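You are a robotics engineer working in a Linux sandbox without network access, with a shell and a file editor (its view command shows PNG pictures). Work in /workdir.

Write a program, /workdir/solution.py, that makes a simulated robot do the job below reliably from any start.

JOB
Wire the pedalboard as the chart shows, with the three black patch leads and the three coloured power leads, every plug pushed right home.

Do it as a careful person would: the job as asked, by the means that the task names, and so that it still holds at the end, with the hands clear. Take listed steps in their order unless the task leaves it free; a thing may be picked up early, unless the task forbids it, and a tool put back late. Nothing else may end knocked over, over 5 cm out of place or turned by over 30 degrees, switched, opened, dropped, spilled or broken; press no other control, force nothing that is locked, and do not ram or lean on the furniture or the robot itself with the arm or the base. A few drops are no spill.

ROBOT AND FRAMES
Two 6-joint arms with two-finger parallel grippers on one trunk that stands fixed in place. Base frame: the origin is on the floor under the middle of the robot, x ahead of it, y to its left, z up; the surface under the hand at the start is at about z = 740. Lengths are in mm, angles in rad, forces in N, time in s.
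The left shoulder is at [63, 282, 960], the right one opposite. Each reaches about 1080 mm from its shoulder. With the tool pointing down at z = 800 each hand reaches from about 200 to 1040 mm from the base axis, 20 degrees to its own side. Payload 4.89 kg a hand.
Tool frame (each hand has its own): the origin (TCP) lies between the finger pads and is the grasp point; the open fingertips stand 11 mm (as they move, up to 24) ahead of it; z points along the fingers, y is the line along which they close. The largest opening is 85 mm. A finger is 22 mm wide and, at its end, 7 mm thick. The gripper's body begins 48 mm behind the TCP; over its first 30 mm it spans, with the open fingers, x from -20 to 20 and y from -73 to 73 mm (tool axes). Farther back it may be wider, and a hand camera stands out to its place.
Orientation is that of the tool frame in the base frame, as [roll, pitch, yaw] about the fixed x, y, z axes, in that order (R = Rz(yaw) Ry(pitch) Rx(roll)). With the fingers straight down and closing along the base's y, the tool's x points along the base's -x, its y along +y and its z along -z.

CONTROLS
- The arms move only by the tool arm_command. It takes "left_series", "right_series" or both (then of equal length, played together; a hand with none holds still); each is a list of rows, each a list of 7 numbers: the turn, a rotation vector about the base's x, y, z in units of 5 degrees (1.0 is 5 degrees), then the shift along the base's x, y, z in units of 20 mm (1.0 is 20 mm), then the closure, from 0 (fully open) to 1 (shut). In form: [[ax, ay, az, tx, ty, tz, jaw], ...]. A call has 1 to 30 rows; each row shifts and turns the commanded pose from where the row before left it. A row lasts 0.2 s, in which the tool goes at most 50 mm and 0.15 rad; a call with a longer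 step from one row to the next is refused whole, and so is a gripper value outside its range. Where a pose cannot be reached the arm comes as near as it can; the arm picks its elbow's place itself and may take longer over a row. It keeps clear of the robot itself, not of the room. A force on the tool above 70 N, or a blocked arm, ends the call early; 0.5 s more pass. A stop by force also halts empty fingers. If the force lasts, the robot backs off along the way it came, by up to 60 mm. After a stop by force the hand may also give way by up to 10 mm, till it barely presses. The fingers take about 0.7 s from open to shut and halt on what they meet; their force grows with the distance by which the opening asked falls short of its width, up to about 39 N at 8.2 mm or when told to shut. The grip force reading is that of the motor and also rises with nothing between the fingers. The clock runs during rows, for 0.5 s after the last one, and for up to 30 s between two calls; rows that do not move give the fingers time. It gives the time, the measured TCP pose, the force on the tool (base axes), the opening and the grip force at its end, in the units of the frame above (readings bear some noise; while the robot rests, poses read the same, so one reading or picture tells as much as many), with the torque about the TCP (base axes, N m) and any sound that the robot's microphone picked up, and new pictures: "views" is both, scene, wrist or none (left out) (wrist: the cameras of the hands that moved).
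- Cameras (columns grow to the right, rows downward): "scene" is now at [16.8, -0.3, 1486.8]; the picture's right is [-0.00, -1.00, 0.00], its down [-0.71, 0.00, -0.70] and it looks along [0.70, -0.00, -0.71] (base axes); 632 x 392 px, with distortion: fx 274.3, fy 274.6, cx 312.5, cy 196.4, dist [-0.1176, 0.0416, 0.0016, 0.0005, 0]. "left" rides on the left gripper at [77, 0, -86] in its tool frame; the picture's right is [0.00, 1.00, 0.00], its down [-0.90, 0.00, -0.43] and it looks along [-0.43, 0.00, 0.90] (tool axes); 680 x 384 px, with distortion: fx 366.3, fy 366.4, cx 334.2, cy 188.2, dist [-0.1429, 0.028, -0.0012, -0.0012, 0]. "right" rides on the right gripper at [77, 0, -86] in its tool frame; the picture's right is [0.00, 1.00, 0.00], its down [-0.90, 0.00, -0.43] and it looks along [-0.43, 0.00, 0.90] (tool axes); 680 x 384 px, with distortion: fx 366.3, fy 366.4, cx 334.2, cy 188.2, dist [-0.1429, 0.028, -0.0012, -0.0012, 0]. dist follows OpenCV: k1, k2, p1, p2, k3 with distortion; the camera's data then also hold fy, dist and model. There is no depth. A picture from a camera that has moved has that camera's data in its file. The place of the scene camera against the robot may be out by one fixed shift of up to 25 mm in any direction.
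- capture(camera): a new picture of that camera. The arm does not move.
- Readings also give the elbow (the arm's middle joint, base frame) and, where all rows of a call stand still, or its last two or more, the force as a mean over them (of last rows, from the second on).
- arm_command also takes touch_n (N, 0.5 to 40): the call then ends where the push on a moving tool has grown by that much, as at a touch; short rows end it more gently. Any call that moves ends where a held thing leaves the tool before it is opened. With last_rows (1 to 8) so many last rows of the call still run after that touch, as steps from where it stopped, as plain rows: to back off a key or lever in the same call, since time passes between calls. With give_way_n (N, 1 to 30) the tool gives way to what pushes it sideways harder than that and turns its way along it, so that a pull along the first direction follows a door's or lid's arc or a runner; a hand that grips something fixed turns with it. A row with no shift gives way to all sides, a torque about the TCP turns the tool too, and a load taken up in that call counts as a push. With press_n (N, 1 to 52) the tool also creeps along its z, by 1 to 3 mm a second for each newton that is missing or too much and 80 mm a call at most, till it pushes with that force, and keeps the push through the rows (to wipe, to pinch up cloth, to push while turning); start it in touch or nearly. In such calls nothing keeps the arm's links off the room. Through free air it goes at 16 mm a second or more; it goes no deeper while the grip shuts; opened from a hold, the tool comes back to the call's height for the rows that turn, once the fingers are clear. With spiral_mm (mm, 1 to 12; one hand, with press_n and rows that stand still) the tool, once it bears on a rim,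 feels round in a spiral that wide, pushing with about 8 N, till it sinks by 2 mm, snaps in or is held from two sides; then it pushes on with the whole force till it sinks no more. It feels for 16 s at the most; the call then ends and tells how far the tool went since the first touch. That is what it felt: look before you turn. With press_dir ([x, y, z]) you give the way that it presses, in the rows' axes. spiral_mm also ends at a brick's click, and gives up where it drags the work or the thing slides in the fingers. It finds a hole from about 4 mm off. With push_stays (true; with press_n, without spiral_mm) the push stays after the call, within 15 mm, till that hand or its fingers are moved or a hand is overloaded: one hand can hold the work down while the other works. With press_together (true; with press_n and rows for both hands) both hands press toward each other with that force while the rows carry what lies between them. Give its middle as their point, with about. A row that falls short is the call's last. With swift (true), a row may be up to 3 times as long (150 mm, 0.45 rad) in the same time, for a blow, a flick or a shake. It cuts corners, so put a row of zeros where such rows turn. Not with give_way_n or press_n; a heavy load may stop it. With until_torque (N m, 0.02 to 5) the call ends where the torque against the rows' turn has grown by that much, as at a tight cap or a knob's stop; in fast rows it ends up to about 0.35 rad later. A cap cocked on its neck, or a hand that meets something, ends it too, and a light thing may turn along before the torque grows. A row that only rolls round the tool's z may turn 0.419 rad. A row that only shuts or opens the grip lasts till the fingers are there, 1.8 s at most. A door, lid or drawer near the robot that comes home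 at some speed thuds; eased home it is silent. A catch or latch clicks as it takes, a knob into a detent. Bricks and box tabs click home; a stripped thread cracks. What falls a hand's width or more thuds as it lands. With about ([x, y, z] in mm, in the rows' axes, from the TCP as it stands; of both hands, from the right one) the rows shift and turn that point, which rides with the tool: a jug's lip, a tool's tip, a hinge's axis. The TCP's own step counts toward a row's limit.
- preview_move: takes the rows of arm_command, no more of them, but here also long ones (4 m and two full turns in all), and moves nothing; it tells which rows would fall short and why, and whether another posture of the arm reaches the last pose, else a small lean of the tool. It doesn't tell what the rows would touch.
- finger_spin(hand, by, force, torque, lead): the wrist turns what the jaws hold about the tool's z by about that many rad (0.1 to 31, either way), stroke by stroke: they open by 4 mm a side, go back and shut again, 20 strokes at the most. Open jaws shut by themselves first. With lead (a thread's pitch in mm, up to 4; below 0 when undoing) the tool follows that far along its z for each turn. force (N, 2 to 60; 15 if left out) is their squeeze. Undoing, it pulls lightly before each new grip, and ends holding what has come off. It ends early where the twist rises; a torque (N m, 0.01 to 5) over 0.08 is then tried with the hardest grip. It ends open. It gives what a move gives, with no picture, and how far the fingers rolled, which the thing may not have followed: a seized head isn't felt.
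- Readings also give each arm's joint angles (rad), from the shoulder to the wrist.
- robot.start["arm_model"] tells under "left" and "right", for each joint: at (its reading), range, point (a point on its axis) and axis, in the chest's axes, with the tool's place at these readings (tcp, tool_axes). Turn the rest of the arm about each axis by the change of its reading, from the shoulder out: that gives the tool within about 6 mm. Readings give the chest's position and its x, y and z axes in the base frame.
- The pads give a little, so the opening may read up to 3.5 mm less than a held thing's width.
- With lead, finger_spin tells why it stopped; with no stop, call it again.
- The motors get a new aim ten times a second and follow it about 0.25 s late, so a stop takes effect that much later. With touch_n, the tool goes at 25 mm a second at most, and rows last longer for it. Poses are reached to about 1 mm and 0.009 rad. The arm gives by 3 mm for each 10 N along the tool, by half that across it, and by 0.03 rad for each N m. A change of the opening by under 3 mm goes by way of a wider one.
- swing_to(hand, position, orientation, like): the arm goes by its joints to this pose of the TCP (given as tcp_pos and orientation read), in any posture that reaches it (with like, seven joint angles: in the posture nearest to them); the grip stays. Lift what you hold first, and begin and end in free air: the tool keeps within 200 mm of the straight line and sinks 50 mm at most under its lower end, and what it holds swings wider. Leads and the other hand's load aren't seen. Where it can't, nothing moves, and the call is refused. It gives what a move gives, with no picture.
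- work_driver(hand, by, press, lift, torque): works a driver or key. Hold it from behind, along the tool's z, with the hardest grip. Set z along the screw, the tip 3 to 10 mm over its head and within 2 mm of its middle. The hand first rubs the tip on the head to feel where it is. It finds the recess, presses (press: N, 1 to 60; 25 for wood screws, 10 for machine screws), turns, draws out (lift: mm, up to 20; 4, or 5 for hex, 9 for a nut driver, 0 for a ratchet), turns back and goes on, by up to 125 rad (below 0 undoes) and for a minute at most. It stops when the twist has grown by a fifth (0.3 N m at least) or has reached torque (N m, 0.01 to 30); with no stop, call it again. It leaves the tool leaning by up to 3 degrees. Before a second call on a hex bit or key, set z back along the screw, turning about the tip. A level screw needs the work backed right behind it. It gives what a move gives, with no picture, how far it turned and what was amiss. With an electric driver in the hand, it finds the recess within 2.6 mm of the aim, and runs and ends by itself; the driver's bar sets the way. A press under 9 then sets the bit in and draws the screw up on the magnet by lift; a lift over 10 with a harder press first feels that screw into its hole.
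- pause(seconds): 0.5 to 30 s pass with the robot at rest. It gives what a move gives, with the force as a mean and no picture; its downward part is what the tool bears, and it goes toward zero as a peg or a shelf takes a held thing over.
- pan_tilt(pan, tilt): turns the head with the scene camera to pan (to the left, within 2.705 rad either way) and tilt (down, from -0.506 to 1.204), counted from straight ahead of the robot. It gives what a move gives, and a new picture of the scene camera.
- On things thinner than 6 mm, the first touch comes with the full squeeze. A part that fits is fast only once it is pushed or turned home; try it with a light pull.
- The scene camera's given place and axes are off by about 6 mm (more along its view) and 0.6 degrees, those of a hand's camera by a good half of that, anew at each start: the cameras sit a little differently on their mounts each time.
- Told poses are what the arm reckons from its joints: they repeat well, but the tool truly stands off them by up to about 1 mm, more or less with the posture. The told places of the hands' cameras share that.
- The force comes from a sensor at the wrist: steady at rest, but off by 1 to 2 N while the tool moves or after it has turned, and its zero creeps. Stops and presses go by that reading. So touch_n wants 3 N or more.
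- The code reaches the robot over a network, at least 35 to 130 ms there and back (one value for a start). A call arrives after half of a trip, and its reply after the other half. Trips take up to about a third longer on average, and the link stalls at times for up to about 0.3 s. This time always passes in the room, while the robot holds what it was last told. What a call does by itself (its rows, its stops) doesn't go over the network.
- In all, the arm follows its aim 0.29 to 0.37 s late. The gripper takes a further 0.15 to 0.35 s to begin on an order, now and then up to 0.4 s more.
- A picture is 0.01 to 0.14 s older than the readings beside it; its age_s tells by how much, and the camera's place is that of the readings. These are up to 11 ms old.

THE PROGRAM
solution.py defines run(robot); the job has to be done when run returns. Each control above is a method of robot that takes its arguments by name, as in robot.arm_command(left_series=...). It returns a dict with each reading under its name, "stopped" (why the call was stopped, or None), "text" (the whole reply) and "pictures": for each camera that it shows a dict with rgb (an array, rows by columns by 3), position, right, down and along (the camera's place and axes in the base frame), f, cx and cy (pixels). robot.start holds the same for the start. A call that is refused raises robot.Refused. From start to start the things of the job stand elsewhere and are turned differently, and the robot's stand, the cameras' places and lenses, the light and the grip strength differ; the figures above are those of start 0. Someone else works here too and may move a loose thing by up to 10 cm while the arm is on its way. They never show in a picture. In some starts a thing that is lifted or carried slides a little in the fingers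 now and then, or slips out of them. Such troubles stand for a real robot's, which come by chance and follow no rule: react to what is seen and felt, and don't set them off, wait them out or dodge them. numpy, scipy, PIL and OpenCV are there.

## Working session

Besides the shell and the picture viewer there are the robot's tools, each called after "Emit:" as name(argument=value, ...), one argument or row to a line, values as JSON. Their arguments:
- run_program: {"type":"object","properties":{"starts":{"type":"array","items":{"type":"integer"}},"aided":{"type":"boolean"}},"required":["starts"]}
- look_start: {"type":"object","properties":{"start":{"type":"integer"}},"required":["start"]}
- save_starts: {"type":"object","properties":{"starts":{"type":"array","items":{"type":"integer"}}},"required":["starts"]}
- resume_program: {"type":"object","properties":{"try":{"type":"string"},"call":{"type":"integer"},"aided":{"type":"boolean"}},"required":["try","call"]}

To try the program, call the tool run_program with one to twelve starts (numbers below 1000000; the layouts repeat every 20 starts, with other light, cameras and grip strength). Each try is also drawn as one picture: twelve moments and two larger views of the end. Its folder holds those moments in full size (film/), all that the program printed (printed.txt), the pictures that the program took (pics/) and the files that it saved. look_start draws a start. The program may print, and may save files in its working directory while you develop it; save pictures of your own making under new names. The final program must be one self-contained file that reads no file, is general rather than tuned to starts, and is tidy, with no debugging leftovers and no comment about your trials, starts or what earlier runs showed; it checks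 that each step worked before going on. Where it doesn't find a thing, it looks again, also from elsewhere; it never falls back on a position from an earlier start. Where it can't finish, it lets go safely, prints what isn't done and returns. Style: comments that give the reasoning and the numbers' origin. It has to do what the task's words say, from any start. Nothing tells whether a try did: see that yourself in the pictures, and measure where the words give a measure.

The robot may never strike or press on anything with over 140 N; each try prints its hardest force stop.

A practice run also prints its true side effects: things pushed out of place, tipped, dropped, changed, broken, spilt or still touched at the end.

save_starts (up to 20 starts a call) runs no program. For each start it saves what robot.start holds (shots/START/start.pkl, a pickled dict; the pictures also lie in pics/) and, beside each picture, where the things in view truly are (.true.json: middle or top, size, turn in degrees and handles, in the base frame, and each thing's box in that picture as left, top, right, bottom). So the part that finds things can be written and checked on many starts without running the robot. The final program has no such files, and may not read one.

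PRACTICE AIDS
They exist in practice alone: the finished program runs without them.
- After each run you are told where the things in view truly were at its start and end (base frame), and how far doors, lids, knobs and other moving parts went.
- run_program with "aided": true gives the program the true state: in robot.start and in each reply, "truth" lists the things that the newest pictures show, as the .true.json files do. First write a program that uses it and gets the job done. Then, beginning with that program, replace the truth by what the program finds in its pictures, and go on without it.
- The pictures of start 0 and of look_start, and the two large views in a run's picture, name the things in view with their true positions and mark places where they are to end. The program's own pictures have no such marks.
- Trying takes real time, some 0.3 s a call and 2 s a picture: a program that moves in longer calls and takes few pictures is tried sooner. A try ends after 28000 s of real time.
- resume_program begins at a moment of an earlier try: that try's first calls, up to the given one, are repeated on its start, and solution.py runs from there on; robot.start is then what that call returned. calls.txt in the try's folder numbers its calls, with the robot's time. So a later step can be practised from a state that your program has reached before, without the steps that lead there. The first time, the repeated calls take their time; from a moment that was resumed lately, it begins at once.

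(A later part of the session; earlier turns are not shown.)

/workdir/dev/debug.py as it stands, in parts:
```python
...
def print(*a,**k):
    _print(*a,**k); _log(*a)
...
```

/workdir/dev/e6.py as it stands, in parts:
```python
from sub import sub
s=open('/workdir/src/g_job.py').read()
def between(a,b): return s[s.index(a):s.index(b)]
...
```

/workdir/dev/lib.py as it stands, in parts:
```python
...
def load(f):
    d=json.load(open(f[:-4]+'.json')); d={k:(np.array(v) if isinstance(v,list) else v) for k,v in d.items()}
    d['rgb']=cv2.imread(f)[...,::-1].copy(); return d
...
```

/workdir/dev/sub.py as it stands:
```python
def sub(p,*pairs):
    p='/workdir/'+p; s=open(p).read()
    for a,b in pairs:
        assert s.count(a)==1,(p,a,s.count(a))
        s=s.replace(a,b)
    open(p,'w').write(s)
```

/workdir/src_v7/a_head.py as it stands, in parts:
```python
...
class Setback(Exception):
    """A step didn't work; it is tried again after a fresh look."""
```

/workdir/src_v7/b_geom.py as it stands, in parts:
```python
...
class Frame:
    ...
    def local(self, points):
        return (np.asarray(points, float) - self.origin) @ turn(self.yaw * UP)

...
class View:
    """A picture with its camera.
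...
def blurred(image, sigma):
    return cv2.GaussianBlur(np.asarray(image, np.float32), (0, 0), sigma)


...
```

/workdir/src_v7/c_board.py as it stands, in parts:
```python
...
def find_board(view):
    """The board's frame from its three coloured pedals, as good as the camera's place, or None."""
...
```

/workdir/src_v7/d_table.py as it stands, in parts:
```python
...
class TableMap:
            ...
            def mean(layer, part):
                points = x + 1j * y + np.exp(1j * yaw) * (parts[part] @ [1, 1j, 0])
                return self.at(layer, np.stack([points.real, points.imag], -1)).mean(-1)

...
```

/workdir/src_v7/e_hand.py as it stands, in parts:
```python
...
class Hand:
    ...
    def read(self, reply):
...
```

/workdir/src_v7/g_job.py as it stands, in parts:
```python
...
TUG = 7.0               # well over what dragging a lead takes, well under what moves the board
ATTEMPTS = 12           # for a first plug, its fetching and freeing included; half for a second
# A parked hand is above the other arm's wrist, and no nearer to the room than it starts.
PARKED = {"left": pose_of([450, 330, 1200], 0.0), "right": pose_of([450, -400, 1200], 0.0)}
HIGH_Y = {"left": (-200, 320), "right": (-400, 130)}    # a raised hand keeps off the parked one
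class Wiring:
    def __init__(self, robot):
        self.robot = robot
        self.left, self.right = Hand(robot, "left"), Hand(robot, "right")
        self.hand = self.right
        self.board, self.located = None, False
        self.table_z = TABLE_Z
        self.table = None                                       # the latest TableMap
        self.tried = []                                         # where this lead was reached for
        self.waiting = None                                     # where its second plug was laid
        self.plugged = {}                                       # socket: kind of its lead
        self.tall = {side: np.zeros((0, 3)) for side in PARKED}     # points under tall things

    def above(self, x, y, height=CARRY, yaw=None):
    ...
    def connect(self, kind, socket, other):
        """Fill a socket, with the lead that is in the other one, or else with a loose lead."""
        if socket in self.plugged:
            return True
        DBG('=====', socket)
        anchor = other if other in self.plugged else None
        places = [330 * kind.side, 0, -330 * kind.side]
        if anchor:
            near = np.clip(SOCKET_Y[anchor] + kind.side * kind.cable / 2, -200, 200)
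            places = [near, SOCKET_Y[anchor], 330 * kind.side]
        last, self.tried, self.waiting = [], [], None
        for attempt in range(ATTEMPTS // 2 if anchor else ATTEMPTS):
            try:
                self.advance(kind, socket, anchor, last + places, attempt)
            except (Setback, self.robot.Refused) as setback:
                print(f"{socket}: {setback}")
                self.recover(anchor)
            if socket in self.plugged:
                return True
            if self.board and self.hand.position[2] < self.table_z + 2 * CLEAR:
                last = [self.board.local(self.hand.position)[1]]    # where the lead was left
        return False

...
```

Emit:
save_starts(
  starts=[280,281,282,283,284,285,286,287,288,289,290,291,292,293,294,295,296,297,298,299],
)

```text
shots/280: start.pkl, pics/000_scene.true.json, pics/000_right.true.json, pics/000_left.true.json
shots/281: start.pkl, pics/000_scene.true.json, pics/000_right.true.json, pics/000_left.true.json
shots/282: start.pkl, pics/000_scene.true.json, pics/000_right.true.json, pics/000_left.true.json
shots/283: start.pkl, pics/000_scene.true.json, pics/000_right.true.json, pics/000_left.true.json
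shots/284: start.pkl, pics/000_scene.true.json, pics/000_right.true.json, pics/000_left.true.json
shots/285: start.pkl, pics/000_scene.true.json, pics/000_right.true.json, pics/000_left.true.json
shots/286: start.pkl, pics/000_scene.true.json, pics/000_right.true.json, pics/000_left.true.json
shots/287: start.pkl, pics/000_scene.true.json, pics/000_right.true.json, pics/000_left.true.json
shots/288: start.pkl, pics/000_scene.true.json, pics/000_right.true.json, pics/000_left.true.json
shots/289: start.pkl, pics/000_scene.true.json, pics/000_right.true.json, pics/000_left.true.json
shots/290: start.pkl, pics/000_scene.true.json, pics/000_right.true.json, pics/000_left.true.json
shots/291: start.pkl, pics/000_scene.true.json, pics/000_right.true.json, pics/000_left.true.json
shots/292: start.pkl, pics/000_scene.true.json, pics/000_right.true.json, pics/000_left.true.json
shots/293: start.pkl, pics/000_scene.true.json, pics/000_right.true.json, pics/000_left.true.json
shots/294: start.pkl, pics/000_scene.true.json, pics/000_right.true.json, pics/000_left.true.json
shots/295: start.pkl, pics/000_scene.true.json, pics/000_right.true.json, pics/000_left.true.json
shots/296: start.pkl, pics/000_scene.true.json, pics/000_right.true.json, pics/000_left.true.json
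shots/297: start.pkl, pics/000_scene.true.json, pics/000_right.true.json, pics/000_left.true.json
shots/298: start.pkl, pics/000_scene.true.json, pics/000_right.true.json, pics/000_left.true.json
shots/299: start.pkl, pics/000_scene.true.json, pics/000_right.true.json, pics/000_left.true.json
```

Emit:
save_starts(
  starts=[300,301,302,303,304,305,306,307,308,309,310,311,312,313,314,315,316,317,318,319],
)

```text
shots/300: start.pkl, pics/000_scene.true.json, pics/000_right.true.json, pics/000_left.true.json
shots/301: start.pkl, pics/000_scene.true.json, pics/000_right.true.json, pics/000_left.true.json
shots/302: start.pkl, pics/000_scene.true.json, pics/000_right.true.json, pics/000_left.true.json
shots/303: start.pkl, pics/000_scene.true.json, pics/000_right.true.json, pics/000_left.true.json
shots/304: start.pkl, pics/000_scene.true.json, pics/000_right.true.json, pics/000_left.true.json
shots/305: start.pkl, pics/000_scene.true.json, pics/000_right.true.json, pics/000_left.true.json
shots/306: start.pkl, pics/000_scene.true.json, pics/000_right.true.json, pics/000_left.true.json
shots/307: start.pkl, pics/000_scene.true.json, pics/000_right.true.json, pics/000_left.true.json
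shots/308: start.pkl, pics/000_scene.true.json, pics/000_right.true.json, pics/000_left.true.json
shots/309: start.pkl, pics/000_scene.true.json, pics/000_right.true.json, pics/000_left.true.json
shots/310: start.pkl, pics/000_scene.true.json, pics/000_right.true.json, pics/000_left.true.json
shots/311: start.pkl, pics/000_scene.true.json, pics/000_right.true.json, pics/000_left.true.json
shots/312: start.pkl, pics/000_scene.true.json, pics/000_right.true.json, pics/000_left.true.json
shots/313: start.pkl, pics/000_scene.true.json, pics/000_right.true.json, pics/000_left.true.json
shots/314: start.pkl, pics/000_scene.true.json, pics/000_right.true.json, pics/000_left.true.json
shots/315: start.pkl, pics/000_scene.true.json, pics/000_right.true.json, pics/000_left.true.json
shots/316: start.pkl, pics/000_scene.true.json, pics/000_right.true.json, pics/000_left.true.json
shots/317: start.pkl, pics/000_scene.true.json, pics/000_right.true.json, pics/000_left.true.json
shots/318: start.pkl, pics/000_scene.true.json, pics/000_right.true.json, pics/000_left.true.json
shots/319: start.pkl, pics/000_scene.true.json, pics/000_right.true.json, pics/000_left.true.json
```

```bash
cd /workdir; cat dev/lib.py | head -40
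```

```text
import glob,json,pickle,os,sys
_s=''.join(open(f).read() for f in sorted(glob.glob('/workdir/src/[a-y]_*.py')))
def DBG(*a): print(*a)
def SAVE(*a): pass
JOB=TRUE=SAVE
def DBG2(*a): pass
open('/tmp/_lib.py','w').write(_s)
exec(compile(_s,'/tmp/_lib.py','exec'))
np.set_printoptions(precision=2,suppress=True,linewidth=160)
def load(f):
    d=json.load(open(f[:-4]+'.json')); d={k:(np.array(v) if isinstance(v,list) else v) for k,v in d.items()}
    d['rgb']=cv2.imread(f)[...,::-1].copy(); return d
def tile(ims,cols,out):
    H=max(i.shape[0] for i in ims);W=max(i.shape[1] for i in ims)
    ims=[cv2.copyMakeBorder(np.clip(i,0,255).astype(np.uint8),0,H-i.shape[0]+2,0,W-i.shape[1]+2,0) for i in ims]
    while len(ims)%cols: ims.append(np.zeros_like(ims[0]))
    cv2.imwrite(out,np.vstack([np.hstack(ims[i:i+cols]) for i in range(0,len(ims),cols)])[...,::-1])
def lv(f):
    d=pickle.load(open(f,'rb')); v=View(d['picture'],d['mount']); v.d=d
    v.board=Frame(*d['board']) if d['board'] else None
    if 'finger_boxes' in globals(): v.fingers=[b@d['axes'].T+d['position'] for b in finger_boxes(float(d['width']))]
    return v
def show(m,plugs=(),lines=(),sc=1.):
    im=(m.ratio*110*(.5+.5*m.seen[...,None])).clip(0,255).astype(np.uint8)
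    im=cv2.resize(im,None,fx=sc,fy=sc,interpolation=cv2.INTER_AREA if sc<1 else cv2.INTER_CUBIC)
    px=lambda P:((((P-m.origin)[...,1::-1]+.5)*sc-.5)*16).round().astype(np.int32)
    for p in plugs:
        k=p.kind; r=k.radius+1
        cv2.polylines(im,[px(p.frame.world([[k.pin,0,0],[0,r,0],[-k.body,r,0],[-k.body,-r,0],[0,-r,0]]))],True,(255,0,255),1,cv2.LINE_AA,4)
    for l in lines: cv2.polylines(im,[px(l)],False,(255,255,0),1,cv2.LINE_AA,4)
    return im[::-1,::-1].copy()
import re
def held_views(run):
    """(socket, kind, [view numbers: lift, standoff, pressed, released], [truth lines])"""
    L=open(f'/workdir/runs/{run}/log.txt').read().split('=====')[1:]
    for part in L:
        name=part.split('\n')[0].strip()
        if '# hole' not in part: continue
        kind=[k for k,a,b in WIRING if name in (a,b)][0]
        v=int(re.findall(r'# view (\d+)',part.split('# hole')[0])[-1])
```

```bash
cd /workdir && cat > dev/extremes.py <<'EOF'
exec(open('dev/lib.py').read())
def stats(rgb):
    g=rgb.astype(np.float32).mean(2)
    sm=blurred(rgb,2)+1
    grey=(np.ptp(sm,axis=2)/sm.max(2)<0.3)
    low=g[200:]; 
    med=np.median(low)
    hp=g-cv2.medianBlur(g,3)
    noise=np.mean(np.minimum(abs(hp[200:]),8))/med*100
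    # sharpness: ratio of fine gradient to coarse gradient on the strongest edges
    g1=np.hypot(*np.gradient(blurred(g,0.5))); g2=np.hypot(*np.gradient(blurred(g,2.0)))
    top=(g2>np.percentile(g2,99))&(g1>=ndimage.maximum_filter(g1,3)*.9)
    sharp=np.median(g1[top]/g2[top])
    c=np.median((sm/sm.mean(2,keepdims=True))[200:].reshape(-1,3),axis=0)
    return [med,noise,sharp,c[0]-c[2],c[1]-1]
rows={}
for d in glob.glob('shots/*'):
    s=int(d.split('/')[1])
    for side in('left','right'):
        rows[(s,side)]=stats(cv2.imread(f'{d}/pics/000_{side}.png')[...,::-1])
run={}
for d in sorted(glob.glob('runs/01[79]_*')+glob.glob('runs/02[034]_*')):
    s=int(d.split('start')[1])
    for side in('left','right'):
        f=sorted(glob.glob(f'{d}/pics/*_{side}.png'))
        if f: run[(s,side)]=stats(cv2.imread(f[0])[...,::-1]); 
print(f[:2])
names='bright noise sharp r-b green'.split()
for k,n in enumerate(names):
    o=sorted(rows,key=lambda q:rows[q][k])
    print(n,'run range',np.round([min(v[k] for v in run.values()),max(v[k] for v in run.values())],2))
    print('  low ',[(q[0],q[1][0],round(float(rows[q][k]),2)) for q in o[:6]])
    print('  high',[(q[0],q[1][0],round(float(rows[q][k]),2)) for q in o[-6:]])
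EOF
python3 dev/extremes.py
```

```text
['runs/024_start133/pics/000_right.png', 'runs/024_start133/pics/188_right.png']
bright run range [ 62.67 117.33]
  low  [(15, 'r', 57.33), (11, 'r', 59.33), (211, 'r', 60.67), (315, 'l', 61.0), (314, 'l', 64.0), (11, 'l', 64.33)]
  high [(243, 'r', 105.67), (203, 'l', 106.0), (218, 'r', 106.0), (274, 'l', 106.33), (318, 'l', 109.33), (218, 'l', 115.0)]
noise run range [0.49 2.46]
  low  [(9, 'l', 0.45), (235, 'l', 0.46), (237, 'l', 0.54), (263, 'l', 0.57), (3, 'r', 0.57), (277, 'r', 0.58)]
  high [(0, 'r', 1.96), (216, 'r', 1.96), (290, 'r', 2.1), (15, 'r', 2.13), (211, 'r', 2.15), (11, 'l', 2.53)]
sharp run range [1.78 3.  ]
  low  [(259, 'l', 1.78), (4, 'r', 1.79), (233, 'l', 1.8), (301, 'l', 1.81), (317, 'r', 1.82), (263, 'l', 1.83)]
  high [(203, 'l', 2.85), (314, 'l', 2.85), (13, 'r', 2.87), (239, 'r', 2.89), (231, 'r', 2.89), (291, 'r', 2.95)]
r-b run range [-0.11  0.33]
  low  [(13, 'r', -0.17), (294, 'l', -0.12), (299, 'r', -0.11), (214, 'r', -0.08), (268, 'r', -0.07), (280, 'l', -0.07)]
  high [(288, 'r', 0.23), (207, 'l', 0.24), (313, 'l', 0.25), (5, 'r', 0.25), (220, 'r', 0.27), (10, 'r', 0.31)]
green run range [-0.    0.04]
  low  [(292, 'l', -0.01), (220, 'r', -0.01), (248, 'r', -0.01), (233, 'l', -0.01), (272, 'l', -0.0), (224, 'r', -0.0)]
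  high [(285, 'r', 0.04), (13, 'r', 0.04), (287, 'l', 0.04), (271, 'l', 0.05), (299, 'r', 0.05), (294, 'l', 0.06)]
```

```bash
cd /workdir && python3 - <<'EOF'
exec(open('dev/sub.py').read())
sub('src/g_job.py',
('''ATTEMPTS = 12           # for a first plug, its fetching and freeing included; half for a second
''','''ATTEMPTS = 12           # for a first plug, its fetching and freeing included; half for a second
PATIENCE = 150          # attempts in all: ten times what the job takes where nothing is in the way
'''),
('''        self.plugged = {}                                       # socket: kind of its lead
''','''        self.plugged = {}                                       # socket: kind of its lead
        self.patience = PATIENCE
'''),
('''        for attempt in range(ATTEMPTS // 2 if anchor else ATTEMPTS):
''','''        for attempt in range(ATTEMPTS // 2 if anchor else ATTEMPTS):
            self.patience -= 1
            if self.patience < 0:
                raise Setback("too many attempts have failed")
'''))
EOF
dev/mk.sh
cat > dev/t16.py <<'EOF'
exec(open('dev/lib.py').read())
def DBG(*a): pass
bad=[];errs=[]
for d in sorted(glob.glob('shots/*')):
    st=pickle.load(open(d+'/start.pkl','rb'))
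    b=find_board(View(st['pictures']['scene']))
    t=json.load(open(d+'/pics/000_scene.true.json'))
    t=[x for x in (t if isinstance(t,list) else t['things']) if 'pedalboard' in str(x.get('name',x.get('thing')))]
    if b is None or not t: bad.append((d,b is None)); continue
    m=np.array(t[0]['middle']); errs.append((np.linalg.norm(b.local(m)[:2]-[60,0]).round(),d))
print(bad); print(sorted(errs)[-8:], len(errs))
EOF
python3 dev/t16.py
```

```text
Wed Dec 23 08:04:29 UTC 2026Traceback (most recent call last):
  File "/workdir/dev/t16.py", line 10, in <module>
    m=np.array(t[0]['middle']); errs.append((np.linalg.norm(b.local(m)[:2]-[60,0]).round(),d))
               ~~~~^^^^^^^^^^
KeyError: 'middle'
```

Emit:
run_program(
  starts=[211,315,218,259,317,294,299,220,290,313,233,263],
)

```text
start 211: the program ran to its end; ended at 846 s after 329 calls; force stops 0; side effects: none; picture: runs/031_start211/film.png
truly, at the start (base frame, mm): black patch lead middle [580.0, 275.0, 744.0]; patch plug middle [663.0, 319.0, 746.0], turned -73.0 degrees; patch plug middle [673.0, 286.0, 746.0], turned -73.0 degrees; black patch lead middle [760.0, 462.0, 744.0]; patch plug middle [846.0, 424.0, 746.0], turned -124.0 degrees; patch plug middle [827.0, 396.0, 746.0], turned -124.0 degrees; black patch lead middle [535.0, 424.0, 744.0]; patch plug middle [609.0, 482.0, 746.0], turned -62.0 degrees; patch plug middle [625.0, 452.0, 746.0], turned -62.0 degrees; green power lead middle [557.0, -238.0, 743.0]; green power plug middle [646.0, -233.0, 745.0], turned -97.0 degrees; green power plug middle [642.0, -266.0, 745.0], turned -97.0 degrees; blue power lead middle [728.0, -330.0, 742.0]; blue power plug middle [843.0, -299.0, 745.0], turned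 -83.0 degrees; orange power lead middle [633.0, -370.0, 742.0]; orange power plug middle [765.0, -440.0, 745.0], turned -123.0 degrees
truly, at the end (base frame, mm): black patch lead middle [600.0, 134.0, 771.0]; patch plug middle [687.0, 109.0, 783.0], turned -90.0 degrees; patch plug middle [686.0, 154.0, 783.0], turned -89.0 degrees; black patch lead middle [596.0, 24.0, 774.0]; patch plug middle [687.0, 49.0, 783.0], turned -90.0 degrees; patch plug middle [688.0, 4.0, 783.0], turned -89.0 degrees; black patch lead middle [597.0, -82.0, 775.0]; patch plug middle [688.0, -56.0, 783.0], turned -90.0 degrees; patch plug middle [689.0, -103.0, 783.0], turned -89.0 degrees; green power lead middle [602.0, -82.0, 765.0]; green power plug middle [683.0, -26.0, 783.0], turned -89.0 degrees; green power plug middle [684.0, -135.0, 783.0], turned -90.0 degrees; blue power lead middle [613.0, -38.0, 785.0]; blue power plug middle [682.0, 79.0, 783.0], turned -88.0 degrees; blue power plug middle [684.0, -165.0, 783.0], turned 90.0 degrees; orange power lead middle [578.0, -7.0, 765.0]
All twelve plugs are home.

start 315: the program ran to its end; ended at 958 s after 344 calls; force stops 0; side effects: none; picture: runs/031_start315/film.png
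truly, at the start (base frame, mm): black patch lead middle [664.0, 259.0, 744.0]; patch plug middle [758.0, 268.0, 746.0], turned -95.0 degrees; patch plug middle [755.0, 234.0, 746.0], turned -95.0 degrees; black patch lead middle [809.0, 361.0, 748.0]; patch plug middle [903.0, 369.0, 746.0], turned -97.0 degrees; patch plug middle [899.0, 335.0, 746.0], turned -97.0 degrees; black patch lead middle [702.0, 322.0, 744.0]; patch plug middle [791.0, 351.0, 746.0], turned -83.0 degrees; patch plug middle [796.0, 317.0, 746.0], turned -83.0 degrees; green power lead middle [698.0, -283.0, 743.0]; green power plug middle [782.0, -316.0, 745.0], turned -123.0 degrees; green power plug middle [763.0, -345.0, 745.0], turned -123.0 degrees; blue power lead middle [771.0, -433.0, 742.0]; blue power plug middle [872.0, -369.0, 745.0], turned -66.0 degrees; blue power plug middle [886.0, -400.0, 745.0], turned -66.0 degrees; orange power lead middle [818.0, -521.0, 742.0]
truly, at the end (base frame, mm): black patch lead middle [607.0, 69.0, 771.0]; patch plug middle [696.0, 53.0, 783.0], turned -84.0 degrees; patch plug middle [691.0, 98.0, 783.0], turned -83.0 degrees; black patch lead middle [614.0, -42.0, 776.0]; patch plug middle [703.0, -6.0, 783.0], turned -83.0 degrees; patch plug middle [708.0, -51.0, 783.0], turned -83.0 degrees; black patch lead middle [630.0, -141.0, 764.0]; patch plug middle [715.0, -111.0, 783.0], turned -84.0 degrees; patch plug middle [720.0, -158.0, 783.0], turned -83.0 degrees; green power lead middle [637.0, -144.0, 777.0]; green power plug middle [719.0, -190.0, 783.0], turned -84.0 degrees; green power plug middle [706.0, -82.0, 783.0], turned -83.0 degrees; blue power lead middle [610.0, -111.0, 773.0]; blue power plug middle [694.0, 23.0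, 783.0], turned -83.0 degrees; blue power plug middle [722.0, -219.0, 783.0], turned -84.0 degrees; orange power lead middle [600.0, -73.0, 763.0]
All twelve plugs are home.

start 218: the program ran to its end; ended at 962 s after 349 calls; force stops 0; side effects: none; picture: runs/031_start218/film.png
truly, at the start (base frame, mm): black patch lead middle [528.0, 262.0, 744.0]; patch plug middle [622.0, 265.0, 746.0], turned -99.0 degrees; patch plug middle [617.0, 232.0, 746.0], turned -99.0 degrees; black patch lead middle [630.0, 322.0, 744.0]; patch plug middle [724.0, 323.0, 746.0], turned -100.0 degrees; patch plug middle [718.0, 289.0, 746.0], turned -100.0 degrees; black patch lead middle [630.0, 438.0, 744.0]; patch plug middle [723.0, 425.0, 746.0], turned -108.0 degrees; patch plug middle [713.0, 393.0, 746.0], turned -108.0 degrees; green power lead middle [725.0, -311.0, 743.0]; green power plug middle [809.0, -281.0, 745.0], turned -82.0 degrees; green power plug middle [814.0, -315.0, 745.0], turned -82.0 degrees; blue power lead middle [597.0, -382.0, 742.0]; blue power plug middle [710.0, -344.0, 745.0], turned -80.0 degrees; blue power plug middle [716.0, -377.0, 745.0], turned -80.0 degrees; orange power lead middle [757.0, -473.0, 742.0]
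truly, at the end (base frame, mm): black patch lead middle [492.0, 70.0, 771.0]; patch plug middle [582.0, 54.0, 783.0], turned -84.0 degrees; patch plug middle [577.0, 98.0, 783.0], turned -84.0 degrees; black patch lead middle [500.0, -40.0, 772.0]; patch plug middle [588.0, -6.0, 783.0], turned -84.0 degrees; patch plug middle [593.0, -51.0, 783.0], turned -84.0 degrees; black patch lead middle [511.0, -145.0, 773.0]; patch plug middle [599.0, -111.0, 783.0], turned -84.0 degrees; patch plug middle [604.0, -157.0, 783.0], turned -84.0 degrees; green power lead middle [513.0, -148.0, 774.0]; green power plug middle [591.0, -82.0, 783.0], turned -84.0 degrees; green power plug middle [602.0, -190.0, 783.0], turned -84.0 degrees; blue power lead middle [496.0, -107.0, 768.0]; blue power plug middle [580.0, 23.0, 783.0], turned -84.0 degrees; blue power plug middle [606.0, -220.0, 783.0], turned -84.0 degrees; orange power lead middle [485.0, -73.0, 762.0]
POWER CHORUS: something keeps the fingers from closing round the plug
All twelve plugs are home.

start 259: the program ran to its end; ended at 983 s after 371 calls; force stops 0; side effects: none; picture: runs/031_start259/film.png
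truly, at the start (base frame, mm): black patch lead middle [532.0, 303.0, 744.0]; patch plug middle [621.0, 274.0, 746.0], turned -118.0 degrees; patch plug middle [605.0, 244.0, 746.0], turned -118.0 degrees; black patch lead middle [606.0, 361.0, 744.0]; patch plug middle [697.0, 387.0, 746.0], turned -85.0 degrees; patch plug middle [700.0, 353.0, 746.0], turned -85.0 degrees; black patch lead middle [689.0, 476.0, 744.0]; patch plug middle [783.0, 472.0, 746.0], turned -102.0 degrees; patch plug middle [776.0, 439.0, 746.0], turned -102.0 degrees; green power lead middle [575.0, -253.0, 745.0]; green power plug middle [623.0, -180.0, 745.0], turned -49.0 degrees; green power plug middle [659.0, -210.0, 745.0], turned -56.0 degrees; blue power lead middle [592.0, -297.0, 742.0]; blue power plug middle [710.0, -319.0, 745.0], turned -105.0 degrees; blue power plug middle [698.0, -350.0, 745.0], turned -109.0 degrees; orange power lead middle [667.0, -487.0, 742.0]
truly, at the end (base frame, mm): black patch lead middle [607.0, -63.0, 775.0]; patch plug middle [699.0, -36.0, 783.0], turned -89.0 degrees; patch plug middle [699.0, -83.0, 783.0], turned -89.0 degrees; black patch lead middle [606.0, 44.0, 773.0]; patch plug middle [697.0, 69.0, 783.0], turned -89.0 degrees; patch plug middle [698.0, 24.0, 783.0], turned -89.0 degrees; black patch lead middle [604.0, 148.0, 772.0]; patch plug middle [695.0, 174.0, 783.0], turned -89.0 degrees; patch plug middle [696.0, 129.0, 783.0], turned -89.0 degrees; green power lead middle [612.0, -62.0, 765.0]; green power plug middle [693.0, -6.0, 783.0], turned -89.0 degrees; green power plug middle [694.0, -115.0, 783.0], turned -89.0 degrees; blue power lead middle [595.0, -23.0, 769.0]; blue power plug middle [691.0, 99.0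, 783.0], turned -89.0 degrees; blue power plug middle [695.0, -145.0, 783.0], turned -89.0 degrees; orange power lead middle [585.0, 9.0, 764.0]
All twelve plugs are home.

start 317: the program ran to its end; ended at 961 s after 364 calls; force stops 0; side effects: none; picture: runs/031_start317/film.png
truly, at the start (base frame, mm): black patch lead middle [626.0, 262.0, 744.0]; patch plug middle [719.0, 280.0, 746.0], turned -90.0 degrees; patch plug middle [719.0, 246.0, 746.0], turned -90.0 degrees; black patch lead middle [624.0, 330.0, 744.0]; patch plug middle [717.0, 346.0, 746.0], turned -91.0 degrees; patch plug middle [717.0, 312.0, 746.0], turned -91.0 degrees; black patch lead middle [587.0, 393.0, 744.0]; patch plug middle [666.0, 445.0, 746.0], turned -67.0 degrees; patch plug middle [679.0, 414.0, 746.0], turned -67.0 degrees; green power lead middle [605.0, -300.0, 743.0]; green power plug middle [695.0, -298.0, 745.0], turned -99.0 degrees; green power plug middle [689.0, -331.0, 745.0], turned -99.0 degrees; blue power lead middle [680.0, -355.0, 743.0]; blue power plug middle [795.0, -317.0, 745.0], turned -99.0 degrees; blue power plug middle [790.0, -350.0, 745.0], turned -99.0 degrees; orange power lead middle [794.0, -402.0, 742.0]
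truly, at the end (base frame, mm): black patch lead middle [563.0, 95.0, 771.0]; patch plug middle [651.0, 76.0, 783.0], turned -86.0 degrees; patch plug middle [648.0, 120.0, 783.0], turned -85.0 degrees; black patch lead middle [575.0, -121.0, 773.0]; patch plug middle [665.0, -89.0, 783.0], turned -86.0 degrees; patch plug middle [668.0, -136.0, 783.0], turned -86.0 degrees; black patch lead middle [567.0, -16.0, 773.0]; patch plug middle [656.0, 16.0, 783.0], turned -86.0 degrees; patch plug middle [660.0, -29.0, 783.0], turned -85.0 degrees; green power lead middle [586.0, -121.0, 779.0]; green power plug middle [666.0, -168.0, 783.0], turned -86.0 degrees; green power plug middle [657.0, -60.0, 783.0], turned -85.0 degrees; blue power lead middle [564.0, -90.0, 767.0]; blue power plug middle [649.0, 45.0, 783.0], turned -85.0 degrees; blue power plug middle [668.0, -198.0, 783.0], turned -86.0 degrees; orange power lead middle [550.0, -49.0, 765.0]
POWER CHORUS: the fingers shut on nothing
All twelve plugs are home.

start 294: the program ran to its end; ended at 1008 s after 364 calls; force stops 0; side effects: none; picture: runs/031_start294/film.png
truly, at the start (base frame, mm): black patch lead middle [757.0, 258.0, 744.0]; patch plug middle [850.0, 270.0, 746.0], turned -93.0 degrees; patch plug middle [848.0, 236.0, 746.0], turned -93.0 degrees; black patch lead middle [850.0, 381.0, 744.0]; patch plug middle [944.0, 377.0, 746.0], turned -115.0 degrees; patch plug middle [930.0, 346.0, 746.0], turned -115.0 degrees; black patch lead middle [716.0, 378.0, 744.0]; patch plug middle [794.0, 431.0, 746.0], turned -66.0 degrees; patch plug middle [807.0, 400.0, 746.0], turned -66.0 degrees; green power lead middle [704.0, -318.0, 743.0]; green power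 plug middle [793.0, -307.0, 745.0], turned -94.0 degrees; green power plug middle [791.0, -341.0, 745.0], turned -94.0 degrees; blue power lead middle [900.0, -372.0, 742.0]; blue power plug middle [1019.0, -365.0, 745.0], turned -95.0 degrees; blue power plug middle [1016.0, -399.0, 745.0], turned -95.0 degrees; orange power lead middle [861.0, -543.0, 742.0]
truly, at the end (base frame, mm): black patch lead middle [671.0, 59.0, 771.0]; patch plug middle [761.0, 50.0, 783.0], turned -80.0 degrees; patch plug middle [753.0, 94.0, 783.0], turned -79.0 degrees; black patch lead middle [713.0, -163.0, 766.0]; patch plug middle [792.0, -112.0, 783.0], turned -80.0 degrees; patch plug middle [800.0, -159.0, 783.0], turned -79.0 degrees; black patch lead middle [687.0, -50.0, 771.0]; patch plug middle [772.0, -9.0, 783.0], turned -79.0 degrees; patch plug middle [780.0, -53.0, 783.0], turned -79.0 degrees; green power lead middle [710.0, -153.0, 766.0]; green power plug middle [781.0, -84.0, 783.0], turned -79.0 degrees; blue power lead middle [687.0, -115.0, 769.0]; blue power plug middle [761.0, 19.0, 783.0], turned -79.0 degrees; blue power plug middle [807.0, -220.0, 783.0], turned -79.0 degrees; orange power lead middle [675.0, -83.0, 765.0]; orange power plug middle [742.0, 123.0, 783.0], turned -79.0 degrees
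All twelve plugs are home.

start 299: the program ran to its end; ended at 947 s after 366 calls; force stops 0; side effects: none; picture: runs/031_start299/film.png
truly, at the start (base frame, mm): black patch lead middle [532.0, 303.0, 744.0]; patch plug middle [621.0, 274.0, 746.0], turned -118.0 degrees; patch plug middle [605.0, 244.0, 746.0], turned -118.0 degrees; black patch lead middle [606.0, 361.0, 744.0]; patch plug middle [697.0, 387.0, 746.0], turned -85.0 degrees; patch plug middle [700.0, 353.0, 746.0], turned -85.0 degrees; black patch lead middle [689.0, 476.0, 744.0]; patch plug middle [783.0, 472.0, 746.0], turned -102.0 degrees; patch plug middle [776.0, 439.0, 746.0], turned -102.0 degrees; green power lead middle [575.0, -253.0, 745.0]; green power plug middle [623.0, -180.0, 745.0], turned -49.0 degrees; green power plug middle [659.0, -210.0, 745.0], turned -56.0 degrees; blue power lead middle [592.0, -297.0, 742.0]; blue power plug middle [710.0, -319.0, 745.0], turned -105.0 degrees; blue power plug middle [698.0, -350.0, 745.0], turned -109.0 degrees; orange power lead middle [667.0, -487.0, 742.0]
truly, at the end (base frame, mm): black patch lead middle [606.0, 43.0, 772.0]; patch plug middle [697.0, 69.0, 783.0], turned -89.0 degrees; patch plug middle [698.0, 24.0, 783.0], turned -89.0 degrees; black patch lead middle [607.0, -62.0, 775.0]; patch plug middle [699.0, -36.0, 783.0], turned -89.0 degrees; patch plug middle [699.0, -83.0, 783.0], turned -89.0 degrees; black patch lead middle [604.0, 149.0, 773.0]; patch plug middle [695.0, 174.0, 783.0], turned -89.0 degrees; patch plug middle [696.0, 129.0, 783.0], turned -89.0 degrees; green power lead middle [612.0, -62.0, 765.0]; green power plug middle [693.0, -6.0, 783.0], turned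 -89.0 degrees; green power plug middle [694.0, -115.0, 783.0], turned -90.0 degrees; blue power lead middle [595.0, -25.0, 768.0]; blue power plug middle [691.0, 99.0, 783.0], turned -89.0 degrees; blue power plug middle [695.0, -145.0, 783.0], turned -89.0 degrees; orange power lead middle [587.0, 12.0, 765.0]
All twelve plugs are home.

start 220: the program ran to its end; ended at 1163 s after 422 calls; force stops 0; side effects: none; picture: runs/031_start220/film.png
truly, at the start (base frame, mm): black patch lead middle [737.0, 255.0, 744.0]; patch plug middle [830.0, 273.0, 746.0], turned -90.0 degrees; patch plug middle [830.0, 239.0, 746.0], turned -89.0 degrees; black patch lead middle [735.0, 335.0, 744.0]; patch plug middle [829.0, 343.0, 746.0], turned -96.0 degrees; patch plug middle [826.0, 309.0, 746.0], turned -95.0 degrees; black patch lead middle [841.0, 367.0, 744.0]; patch plug middle [932.0, 383.0, 746.0], turned -86.0 degrees; patch plug middle [934.0, 350.0, 746.0], turned -85.0 degrees; green power lead middle [664.0, -316.0, 743.0]; green power plug middle [750.0, -292.0, 745.0], turned -85.0 degrees; green power plug middle [753.0, -325.0, 745.0], turned -85.0 degrees; blue power lead middle [851.0, -383.0, 742.0]; blue power plug middle [966.0, -352.0, 745.0], turned -83.0 degrees; blue power plug middle [970.0, -386.0, 745.0], turned -83.0 degrees; orange power lead middle [780.0, -434.0, 742.0]
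truly, at the end (base frame, mm): black patch lead middle [687.0, 112.0, 772.0]; patch plug middle [773.0, 81.0, 783.0], turned -94.0 degrees; patch plug middle [775.0, 126.0, 783.0], turned -93.0 degrees; black patch lead middle [671.0, -97.0, 774.0]; patch plug middle [763.0, -84.0, 783.0], turned -94.0 degrees; patch plug middle [761.0, -130.0, 783.0], turned -94.0 degrees; black patch lead middle [678.0, 9.0, 770.0]; patch plug middle [769.0, 21.0, 783.0], turned -93.0 degrees; patch plug middle [767.0, -24.0, 783.0], turned -93.0 degrees; green power lead middle [679.0, -105.0, 776.0]; green power plug middle [760.0, -54.0, 783.0], turned 88.0 degrees; green power plug middle [754.0, -162.0, 783.0], turned 86.0 degrees; blue power lead middle [662.0, -61.0, 766.0]; blue power plug middle [766.0, 51.0, 783.0], turned -93.0 degrees; blue power plug middle [752.0, -192.0, 783.0], turned -93.0 degrees; orange power lead middle [656.0, -28.0, 763.0]
POWER ECHO: the fingers shut on nothing
All twelve plugs are home.

start 290: the program ran to its end; ended at 977 s after 362 calls; force stops 0; side effects: none; picture: runs/031_start290/film.png
truly, at the start (base frame, mm): black patch lead middle [611.0, 257.0, 744.0]; patch plug middle [703.0, 278.0, 746.0], turned -88.0 degrees; patch plug middle [705.0, 244.0, 746.0], turned -88.0 degrees; black patch lead middle [651.0, 329.0, 744.0]; patch plug middle [742.0, 351.0, 746.0], turned -87.0 degrees; patch plug middle [744.0, 317.0, 746.0], turned -87.0 degrees; black patch lead middle [682.0, 437.0, 744.0]; patch plug middle [776.0, 437.0, 746.0], turned -101.0 degrees; patch plug middle [770.0, 403.0, 746.0], turned -100.0 degrees; green power lead middle [505.0, -351.0, 743.0]; green power plug middle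 [589.0, -320.0, 745.0], turned -81.0 degrees; green power plug middle [594.0, -353.0, 745.0], turned -81.0 degrees; blue power lead middle [649.0, -390.0, 742.0]; blue power plug middle [756.0, -337.0, 745.0], turned -71.0 degrees; blue power plug middle [767.0, -369.0, 745.0], turned -71.0 degrees; orange power lead middle [603.0, -541.0, 742.0]
truly, at the end (base frame, mm): black patch lead middle [490.0, 78.0, 771.0]; patch plug middle [579.0, 59.0, 783.0], turned -85.0 degrees; patch plug middle [575.0, 104.0, 783.0], turned -85.0 degrees; black patch lead middle [504.0, -138.0, 775.0]; patch plug middle [593.0, -105.0, 783.0], turned -85.0 degrees; patch plug middle [597.0, -152.0, 783.0], turned -85.0 degrees; black patch lead middle [495.0, -32.0, 772.0]; patch plug middle [584.0, -1.0, 783.0], turned -85.0 degrees; patch plug middle [588.0, -46.0, 783.0], turned -85.0 degrees; green power lead middle [509.0, -138.0, 764.0]; green power plug middle [585.0, -76.0, 783.0], turned -85.0 degrees; green power plug middle [595.0, -185.0, 783.0], turned -85.0 degrees; blue power lead middle [490.0, -99.0, 769.0]; blue power plug middle [576.0, 29.0, 783.0], turned -85.0 degrees; blue power plug middle [597.0, -214.0, 783.0], turned -85.0 degrees; orange power lead middle [479.0, -64.0, 764.0]
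POWER FUZZ: something keeps the fingers from closing round the plug
All twelve plugs are home.

start 313: the program ran to its end; ended at 994 s after 362 calls; force stops 0; side effects: none; picture: runs/031_start313/film.png
truly, at the start (base frame, mm): black patch lead middle [496.0, 298.0, 744.0]; patch plug middle [586.0, 326.0, 746.0], turned -83.0 degrees; patch plug middle [590.0, 292.0, 746.0], turned -83.0 degrees; black patch lead middle [612.0, 365.0, 744.0]; patch plug middle [701.0, 336.0, 746.0], turned -119.0 degrees; patch plug middle [685.0, 306.0, 746.0], turned -119.0 degrees; black patch lead middle [608.0, 524.0, 744.0]; patch plug middle [701.0, 509.0, 746.0], turned -109.0 degrees; patch plug middle [690.0, 477.0, 746.0], turned -109.0 degrees; green power lead middle [671.0, -296.0, 742.0]; green power plug middle [745.0, -262.0, 745.0], turned -60.0 degrees; green power plug middle [762.0, -291.0, 745.0], turned -60.0 degrees; blue power lead middle [516.0, -357.0, 742.0]; blue power plug middle [630.0, -321.0, 745.0], turned -81.0 degrees; blue power plug middle [635.0, -355.0, 745.0], turned -81.0 degrees; orange power lead middle [634.0, -402.0, 742.0]
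truly, at the end (base frame, mm): black patch lead middle [457.0, 51.0, 771.0]; patch plug middle [543.0, 25.0, 783.0], turned -91.0 degrees; patch plug middle [543.0, 70.0, 783.0], turned -90.0 degrees; black patch lead middle [457.0, 156.0, 771.0]; patch plug middle [544.0, 130.0, 783.0], turned -91.0 degrees; patch plug middle [544.0, 175.0, 783.0], turned -90.0 degrees; black patch lead middle [451.0, -60.0, 775.0]; patch plug middle [543.0, -35.0, 783.0], turned -90.0 degrees; patch plug middle [543.0, -82.0, 783.0], turned -90.0 degrees; green power lead middle [457.0, -53.0, 764.0]; green power plug middle [538.0, -5.0, 783.0], turned -90.0 degrees; green power plug middle [537.0, -114.0, 783.0], turned -90.0 degrees; blue power lead middle [440.0, -21.0, 766.0]; blue power plug middle [538.0, 100.0, 783.0], turned -90.0 degrees; blue power plug middle [537.0, -144.0, 783.0], turned -91.0 degrees; orange power lead middle [432.0, 13.0, 764.0]
POWER ECHO: something keeps the fingers from closing round the plug
All twelve plugs are home.

start 233: the program ran to its end; ended at 964 s after 364 calls; force stops 0; side effects: none; picture: runs/031_start233/film.png
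truly, at the start (base frame, mm): black patch lead middle [496.0, 298.0, 744.0]; patch plug middle [586.0, 326.0, 746.0], turned -83.0 degrees; patch plug middle [590.0, 292.0, 746.0], turned -83.0 degrees; black patch lead middle [612.0, 365.0, 744.0]; patch plug middle [701.0, 336.0, 746.0], turned -119.0 degrees; patch plug middle [685.0, 306.0, 746.0], turned -119.0 degrees; black patch lead middle [608.0, 524.0, 744.0]; patch plug middle [701.0, 509.0, 746.0], turned -109.0 degrees; patch plug middle [690.0, 477.0, 746.0], turned -109.0 degrees; green power lead middle [671.0, -296.0, 742.0]; green power plug middle [745.0, -262.0, 745.0], turned -60.0 degrees; green power plug middle [762.0, -291.0, 745.0], turned -60.0 degrees; blue power lead middle [516.0, -357.0, 742.0]; blue power plug middle [630.0, -321.0, 745.0], turned -81.0 degrees; blue power plug middle [635.0, -355.0, 745.0], turned -81.0 degrees; orange power lead middle [634.0, -402.0, 742.0]
truly, at the end (base frame, mm): black patch lead middle [456.0, 52.0, 771.0]; patch plug middle [543.0, 25.0, 783.0], turned -91.0 degrees; patch plug middle [543.0, 70.0, 783.0], turned -90.0 degrees; black patch lead middle [457.0, 156.0, 772.0]; patch plug middle [544.0, 130.0, 783.0], turned -91.0 degrees; patch plug middle [544.0, 175.0, 783.0], turned -90.0 degrees; black patch lead middle [451.0, -60.0, 775.0]; patch plug middle [543.0, -35.0, 783.0], turned -90.0 degrees; patch plug middle [543.0, -82.0, 783.0], turned -90.0 degrees; green power lead middle [457.0, -52.0, 764.0]; green power plug middle [538.0, -5.0, 783.0], turned -90.0 degrees; green power plug middle [537.0, -114.0, 783.0], turned -90.0 degrees; blue power lead middle [440.0, -21.0, 766.0]; blue power plug middle [538.0, 99.0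, 783.0], turned -90.0 degrees; blue power plug middle [537.0, -144.0, 783.0], turned -91.0 degrees; orange power lead middle [432.0, 13.0, 764.0]
POWER ECHO: something keeps the fingers from closing round the plug
All twelve plugs are home.

start 263: the program ran to its end; ended at 999 s after 380 calls; force stops 0; side effects: none; picture: runs/031_start263/film.png
truly, at the start (base frame, mm): black patch lead middle [666.0, 349.0, 744.0]; patch plug middle [753.0, 315.0, 746.0], turned -122.0 degrees; patch plug middle [735.0, 286.0, 746.0], turned -122.0 degrees; black patch lead middle [845.0, 416.0, 744.0]; patch plug middle [938.0, 404.0, 746.0], turned -108.0 degrees; patch plug middle [928.0, 371.0, 746.0], turned -108.0 degrees; black patch lead middle [819.0, 538.0, 744.0]; patch plug middle [907.0, 506.0, 746.0], turned -120.0 degrees; patch plug middle [890.0, 476.0, 746.0], turned -120.0 degrees; green power lead middle [668.0, -230.0, 744.0]; green power plug middle [762.0, -245.0, 745.0], turned -110.0 degrees; green power plug middle [731.0, -293.0, 745.0], turned -115.0 degrees; blue power lead middle [743.0, -254.0, 742.0]; blue power plug middle [870.0, -280.0, 745.0], turned -110.0 degrees; blue power plug middle [836.0, -303.0, 745.0], turned -93.0 degrees; orange power lead middle [857.0, -467.0, 742.0]
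truly, at the end (base frame, mm): black patch lead middle [708.0, -60.0, 775.0]; patch plug middle [801.0, -39.0, 783.0], turned -93.0 degrees; patch plug middle [799.0, -86.0, 783.0], turned -93.0 degrees; black patch lead middle [714.0, 46.0, 773.0]; patch plug middle [806.0, 65.0, 783.0], turned -93.0 degrees; patch plug middle [804.0, 21.0, 783.0], turned -93.0 degrees; black patch lead middle [719.0, 151.0, 773.0]; patch plug middle [812.0, 170.0, 783.0], turned -93.0 degrees; patch plug middle [809.0, 125.0, 783.0], turned -93.0 degrees; green power lead middle [713.0, -57.0, 767.0]; green power plug middle [798.0, -9.0, 783.0], turned -93.0 degrees; green power plug middle [792.0, -118.0, 783.0], turned -93.0 degrees; blue power lead middle [700.0, -26.0, 767.0]; blue power plug middle [803.0, 96.0, 783.0], turned -93.0 degrees; blue power plug middle [791.0, -148.0, 783.0], turned -93.0 degrees; orange power lead middle [694.0, 16.0, 767.0]
All twelve plugs are home.
```

```bash
cd /workdir; python3 dev/brief.py '031_*' | sed 's/ h\[[^]]*\] [-0-9.]*//g; s/hole \[[^]]*\] //g; s/something keeps the fingers from closing round the plug/KEEP/g; s/the plug isn.t where it was seen/MOVED/g; s/pinch //g' | grep -v '^POWER [A-Z]*: v[0-9]* \[[^]]*\] v[0-9]* v[0-9]* \[[^]]*\] v[0-9]* v[0-9]* push[^v]*v[0-9]* gap[-0-9.]* $' | cut -c1-520 | sed 's/ v[0-9]* v[0-9]* push/ push/' | grep -v '^>'
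```

```text
## 031_start211
inspect: v110 0.1 0.1 -0.1 0.0 -0.0 0.2 0.1 0.3 0.2 0.4 0.3 0.6 {All twelve plugs are home.} 
## 031_start218
POWER CHORUS: v75 [4.0 w9.6] {KEEP} v78 CABLE 12.0 0 v79 [0.1 w2.6] v83 [0.2 w9.9] v84 v87 [0.3 w9.9] push(4 lack -0.3 F13.0) v90 gap-1.7 
inspect: v116 0.5 0.3 0.4 0.3 0.6 0.7 0.2 0.2 0.2 0.3 0.4 0.3 {All twelve plugs are home.} 
## 031_start220
POWER ECHO: v56 CABLE 12.0 0 v57 [0.2 w2.4] v61 [9.1 w0.0] {the fingers shut on nothing} v64 CABLE 12.0 0 v65 [0.0 w2.7] v68 [0.0 w9.9] v69 v72 [0.0 w9.9] v73 v75 CABLE 64.0 1 v76 [-0.1 w2.4] v78 PIN 0.0 0 v79 [0.1 w5.1] v82 [-0.2 w9.9] v83 v86 [0.2 w9.9] push(4 lack -0.3 F12.9) v89 gap-0.3 
POWER CHORUS: v98 CABLE 12.0 0 v99 [0.1 w2.4] v103 [0.1 w9.9] v104 v107 [0.1 w9.9] push(4 lack -0.3 F12.9) v110 gap-0.2 
inspect: v138 0.1 0.1 0.0 0.2 0.1 0.5 -0.5 -0.6 -0.1 0.2 -0.0 0.3 {All twelve plugs are home.} 
## 031_start233
POWER ECHO: v56 CABLE 12.0 0 v57 [0.4 w2.8] v61 [0.2 w9.7] v62 v65 [3.6 w9.9] {KEEP} v67 CABLE 24.0 0 v68 [0.3 w2.3] v71 [0.5 w9.9] push(4 lack -0.1 F11.8) v74 gap-0.4 
inspect: v117 0.1 0.2 0.3 0.4 0.6 0.8 -0.4 -0.2 -0.3 -0.1 -0.4 -0.2 {All twelve plugs are home.} 
## 031_start259
POWER ECHO: v57 [-0.1 w10.0] v58 v60 CABLE 12.0 0 v61 [0.2 w2.4] v64 [0.2 w10.0] v65 v68 [0.5 w10.0] push(4 lack -0.4 F12.7) v71 gap-1.7 
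POWER CHORUS: v81 [0.2 w10.0] v82 v84 CABLE 12.0 0 v85 [0.1 w2.4] v87 CABLE 12.0 0 v88 [0.1 w2.4] v91 [0.0 w10.0] push(4 lack -0.4 F11.9) v94 gap-1.7 
inspect: v122 -0.5 -0.3 -0.2 0.1 -0.1 0.3 -0.6 -0.3 -0.3 -0.1 -0.3 -0.2 {All twelve plugs are home.} 
## 031_start263
POWER ECHO: v56 CABLE 96.0 0 v57 [0.1 w2.0] v60 [0.2 w10.0] v61 v63 CABLE 12.0 0 v64 [0.1 w2.4] v67 [0.2 w10.0] v68 v71 [0.3 w10.0] push(5 lack -0.6 F16.4) v74 gap0.29 
POWER FUZZ: v100 CABLE 12.0 0 v101 [0.2 w2.4] v105 [0.3 w10.0] v106 v112 [0.1 w10.0] push(4 lack -0.1 F13.0) v115 gap0.19 
inspect: v123 0.9 0.8 0.9 1.3 1.1 1.5 0.1 0.5 0.6 1.0 0.5 1.0 {All twelve plugs are home.} 
## 031_start290
POWER CHORUS: v73 CABLE 20.0 0 v74 [-0.1 w3.2] v78 [0.1 w10.1] v79 v82 [0.3 w10.1] push(5 lack -0.9 F15.7) v85 gap-0.3 
POWER FUZZ: v95 [0.0 w10.1] v96 v102 [1.8 w9.7] {KEEP} v107 CABLE 12.0 0 v108 [0.1 w2.9] v111 [0.1 w10.1] push(3 lack -0.1 F9.3) v114 gap0.19 
inspect: v122 0.2 0.1 0.0 0.1 0.2 0.4 -0.1 -0.1 -0.1 -0.0 -0.1 0.4 {All twelve plugs are home.} 
## 031_start294
RETURN: v11 [0.1 w12.8] v12 v22 [0.0 w12.8] push(4 lack 0.2 F14.2) v25 gap-0.5 
POWER CHORUS: v77 CABLE 48.0 0 v78 [0.3 w2.9] v82 [0.1 w9.7] v83 v89 [0.2 w9.9] push(3 lack 0.1 F8.7) v92 gap-1.7 
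POWER FUZZ: v101 CABLE 20.0 0 v102 [0.9 w2.9] v106 [0.3 w9.9] v107 v113 [0.2 w9.9] push(4 lack -0.1 F15.4) v116 gap0.29 
inspect: v124 -0.1 -0.1 0.0 0.2 0.2 0.4 -0.3 0.0 -0.3 -0.2 -0.1 -0.0 {All twelve plugs are home.} 
## 031_start299
POWER ECHO: v57 [0.3 w9.9] v58 v60 CABLE 12.0 1 v61 [0.2 w2.3] v64 [0.2 w9.9] v65 v68 [0.1 w9.9] push(4 lack -0.2 F12.4) v71 gap-0.1 
FUZZ 9V: v113 CABLE 12.0 0 v114 [0.0 w2.3] v117 [0.3 w9.9] push(4 lack 0.0 F12.0) v120 gap0.19 
inspect: v122 0.1 -0.1 -0.2 0.1 0.1 0.2 -0.2 -0.1 -0.0 -0.1 0.1 0.2 {All twelve plugs are home.} 
## 031_start313
RETURN: v11 [0.7 w12.7] v12 v13 hole None push(5 lack -0.3 F14.2) v14 gap-0.2 
ECHO OUT: v17 [0.1 w12.7] v18 v19 hole None push(5 lack -0.6 F15.7) v20 gap-0.3 
ECHO IN: v24 [0.6 w12.7] v25 v26 hole None push(6 lack -1.1 F16.2) v27 gap-0.2 
CHORUS OUT: v30 [0.0 w12.7] v31 v32 hole None push(5 lack -0.9 F15.6) v33 gap-0.1 
CHORUS IN: v37 [0.1 w12.7] v38 v39 hole None push(5 lack -1.0 F14.4) v40 gap-0.2 
FUZZ OUT: v43 [0.0 w12.7] v44 v45 hole None push(5 lack -0.5 F16.8) v46 gap-0.0 
POWER ECHO: v56 CABLE 12.0 0 v57 [0.0 w2.9] v61 [0.3 w9.6] v62 v65 [3.6 w10.1] {KEEP} v67 CABLE 24.0 0 v68 [0.0 w2.4] v71 [0.2 w10.1] push(4 lack -0.5 F12.2) v74 gap-0.1 
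inspect: v117 0.5 0.6 0.5 0.7 0.9 0.6 0.8 0.9 0.8 1.0 0.9 1.2 {All twelve plugs are home.} 
## 031_start315
POWER ECHO: v56 PIN 0.0 0 v57 [0.0 w5.3] v61 [0.0 w9.9] v62 v65 [0.1 w9.9] push(4 lack -0.1 F14.5) v68 gap0.09 
inspect: v112 -0.1 -0.2 -0.3 -0.3 -0.1 0.1 -0.4 -0.3 -0.2 -0.4 -0.2 0.1 {All twelve plugs are home.} 
## 031_start317
POWER ECHO: v56 CABLE 32.0 0 v57 [0.3 w2.6] v61 [0.1 w9.9] v62 v65 [0.1 w9.6] push(4 lack -0.3 F12.4) v68 gap-0.4 
POWER CHORUS: v78 [0.1 w9.9] v79 v85 [9.4 w0.0] {the fingers shut on nothing} v90 CABLE 12.0 0 v91 [0.3 w2.3] v94 [0.1 w9.9] push(4 lack -0.0 F11.6) v97 gap-0.2 
inspect: v123 0.3 0.2 0.1 0.1 0.4 0.8 0.5 0.5 0.2 0.5 0.4 0.7 {All twelve plugs are home.} 
```

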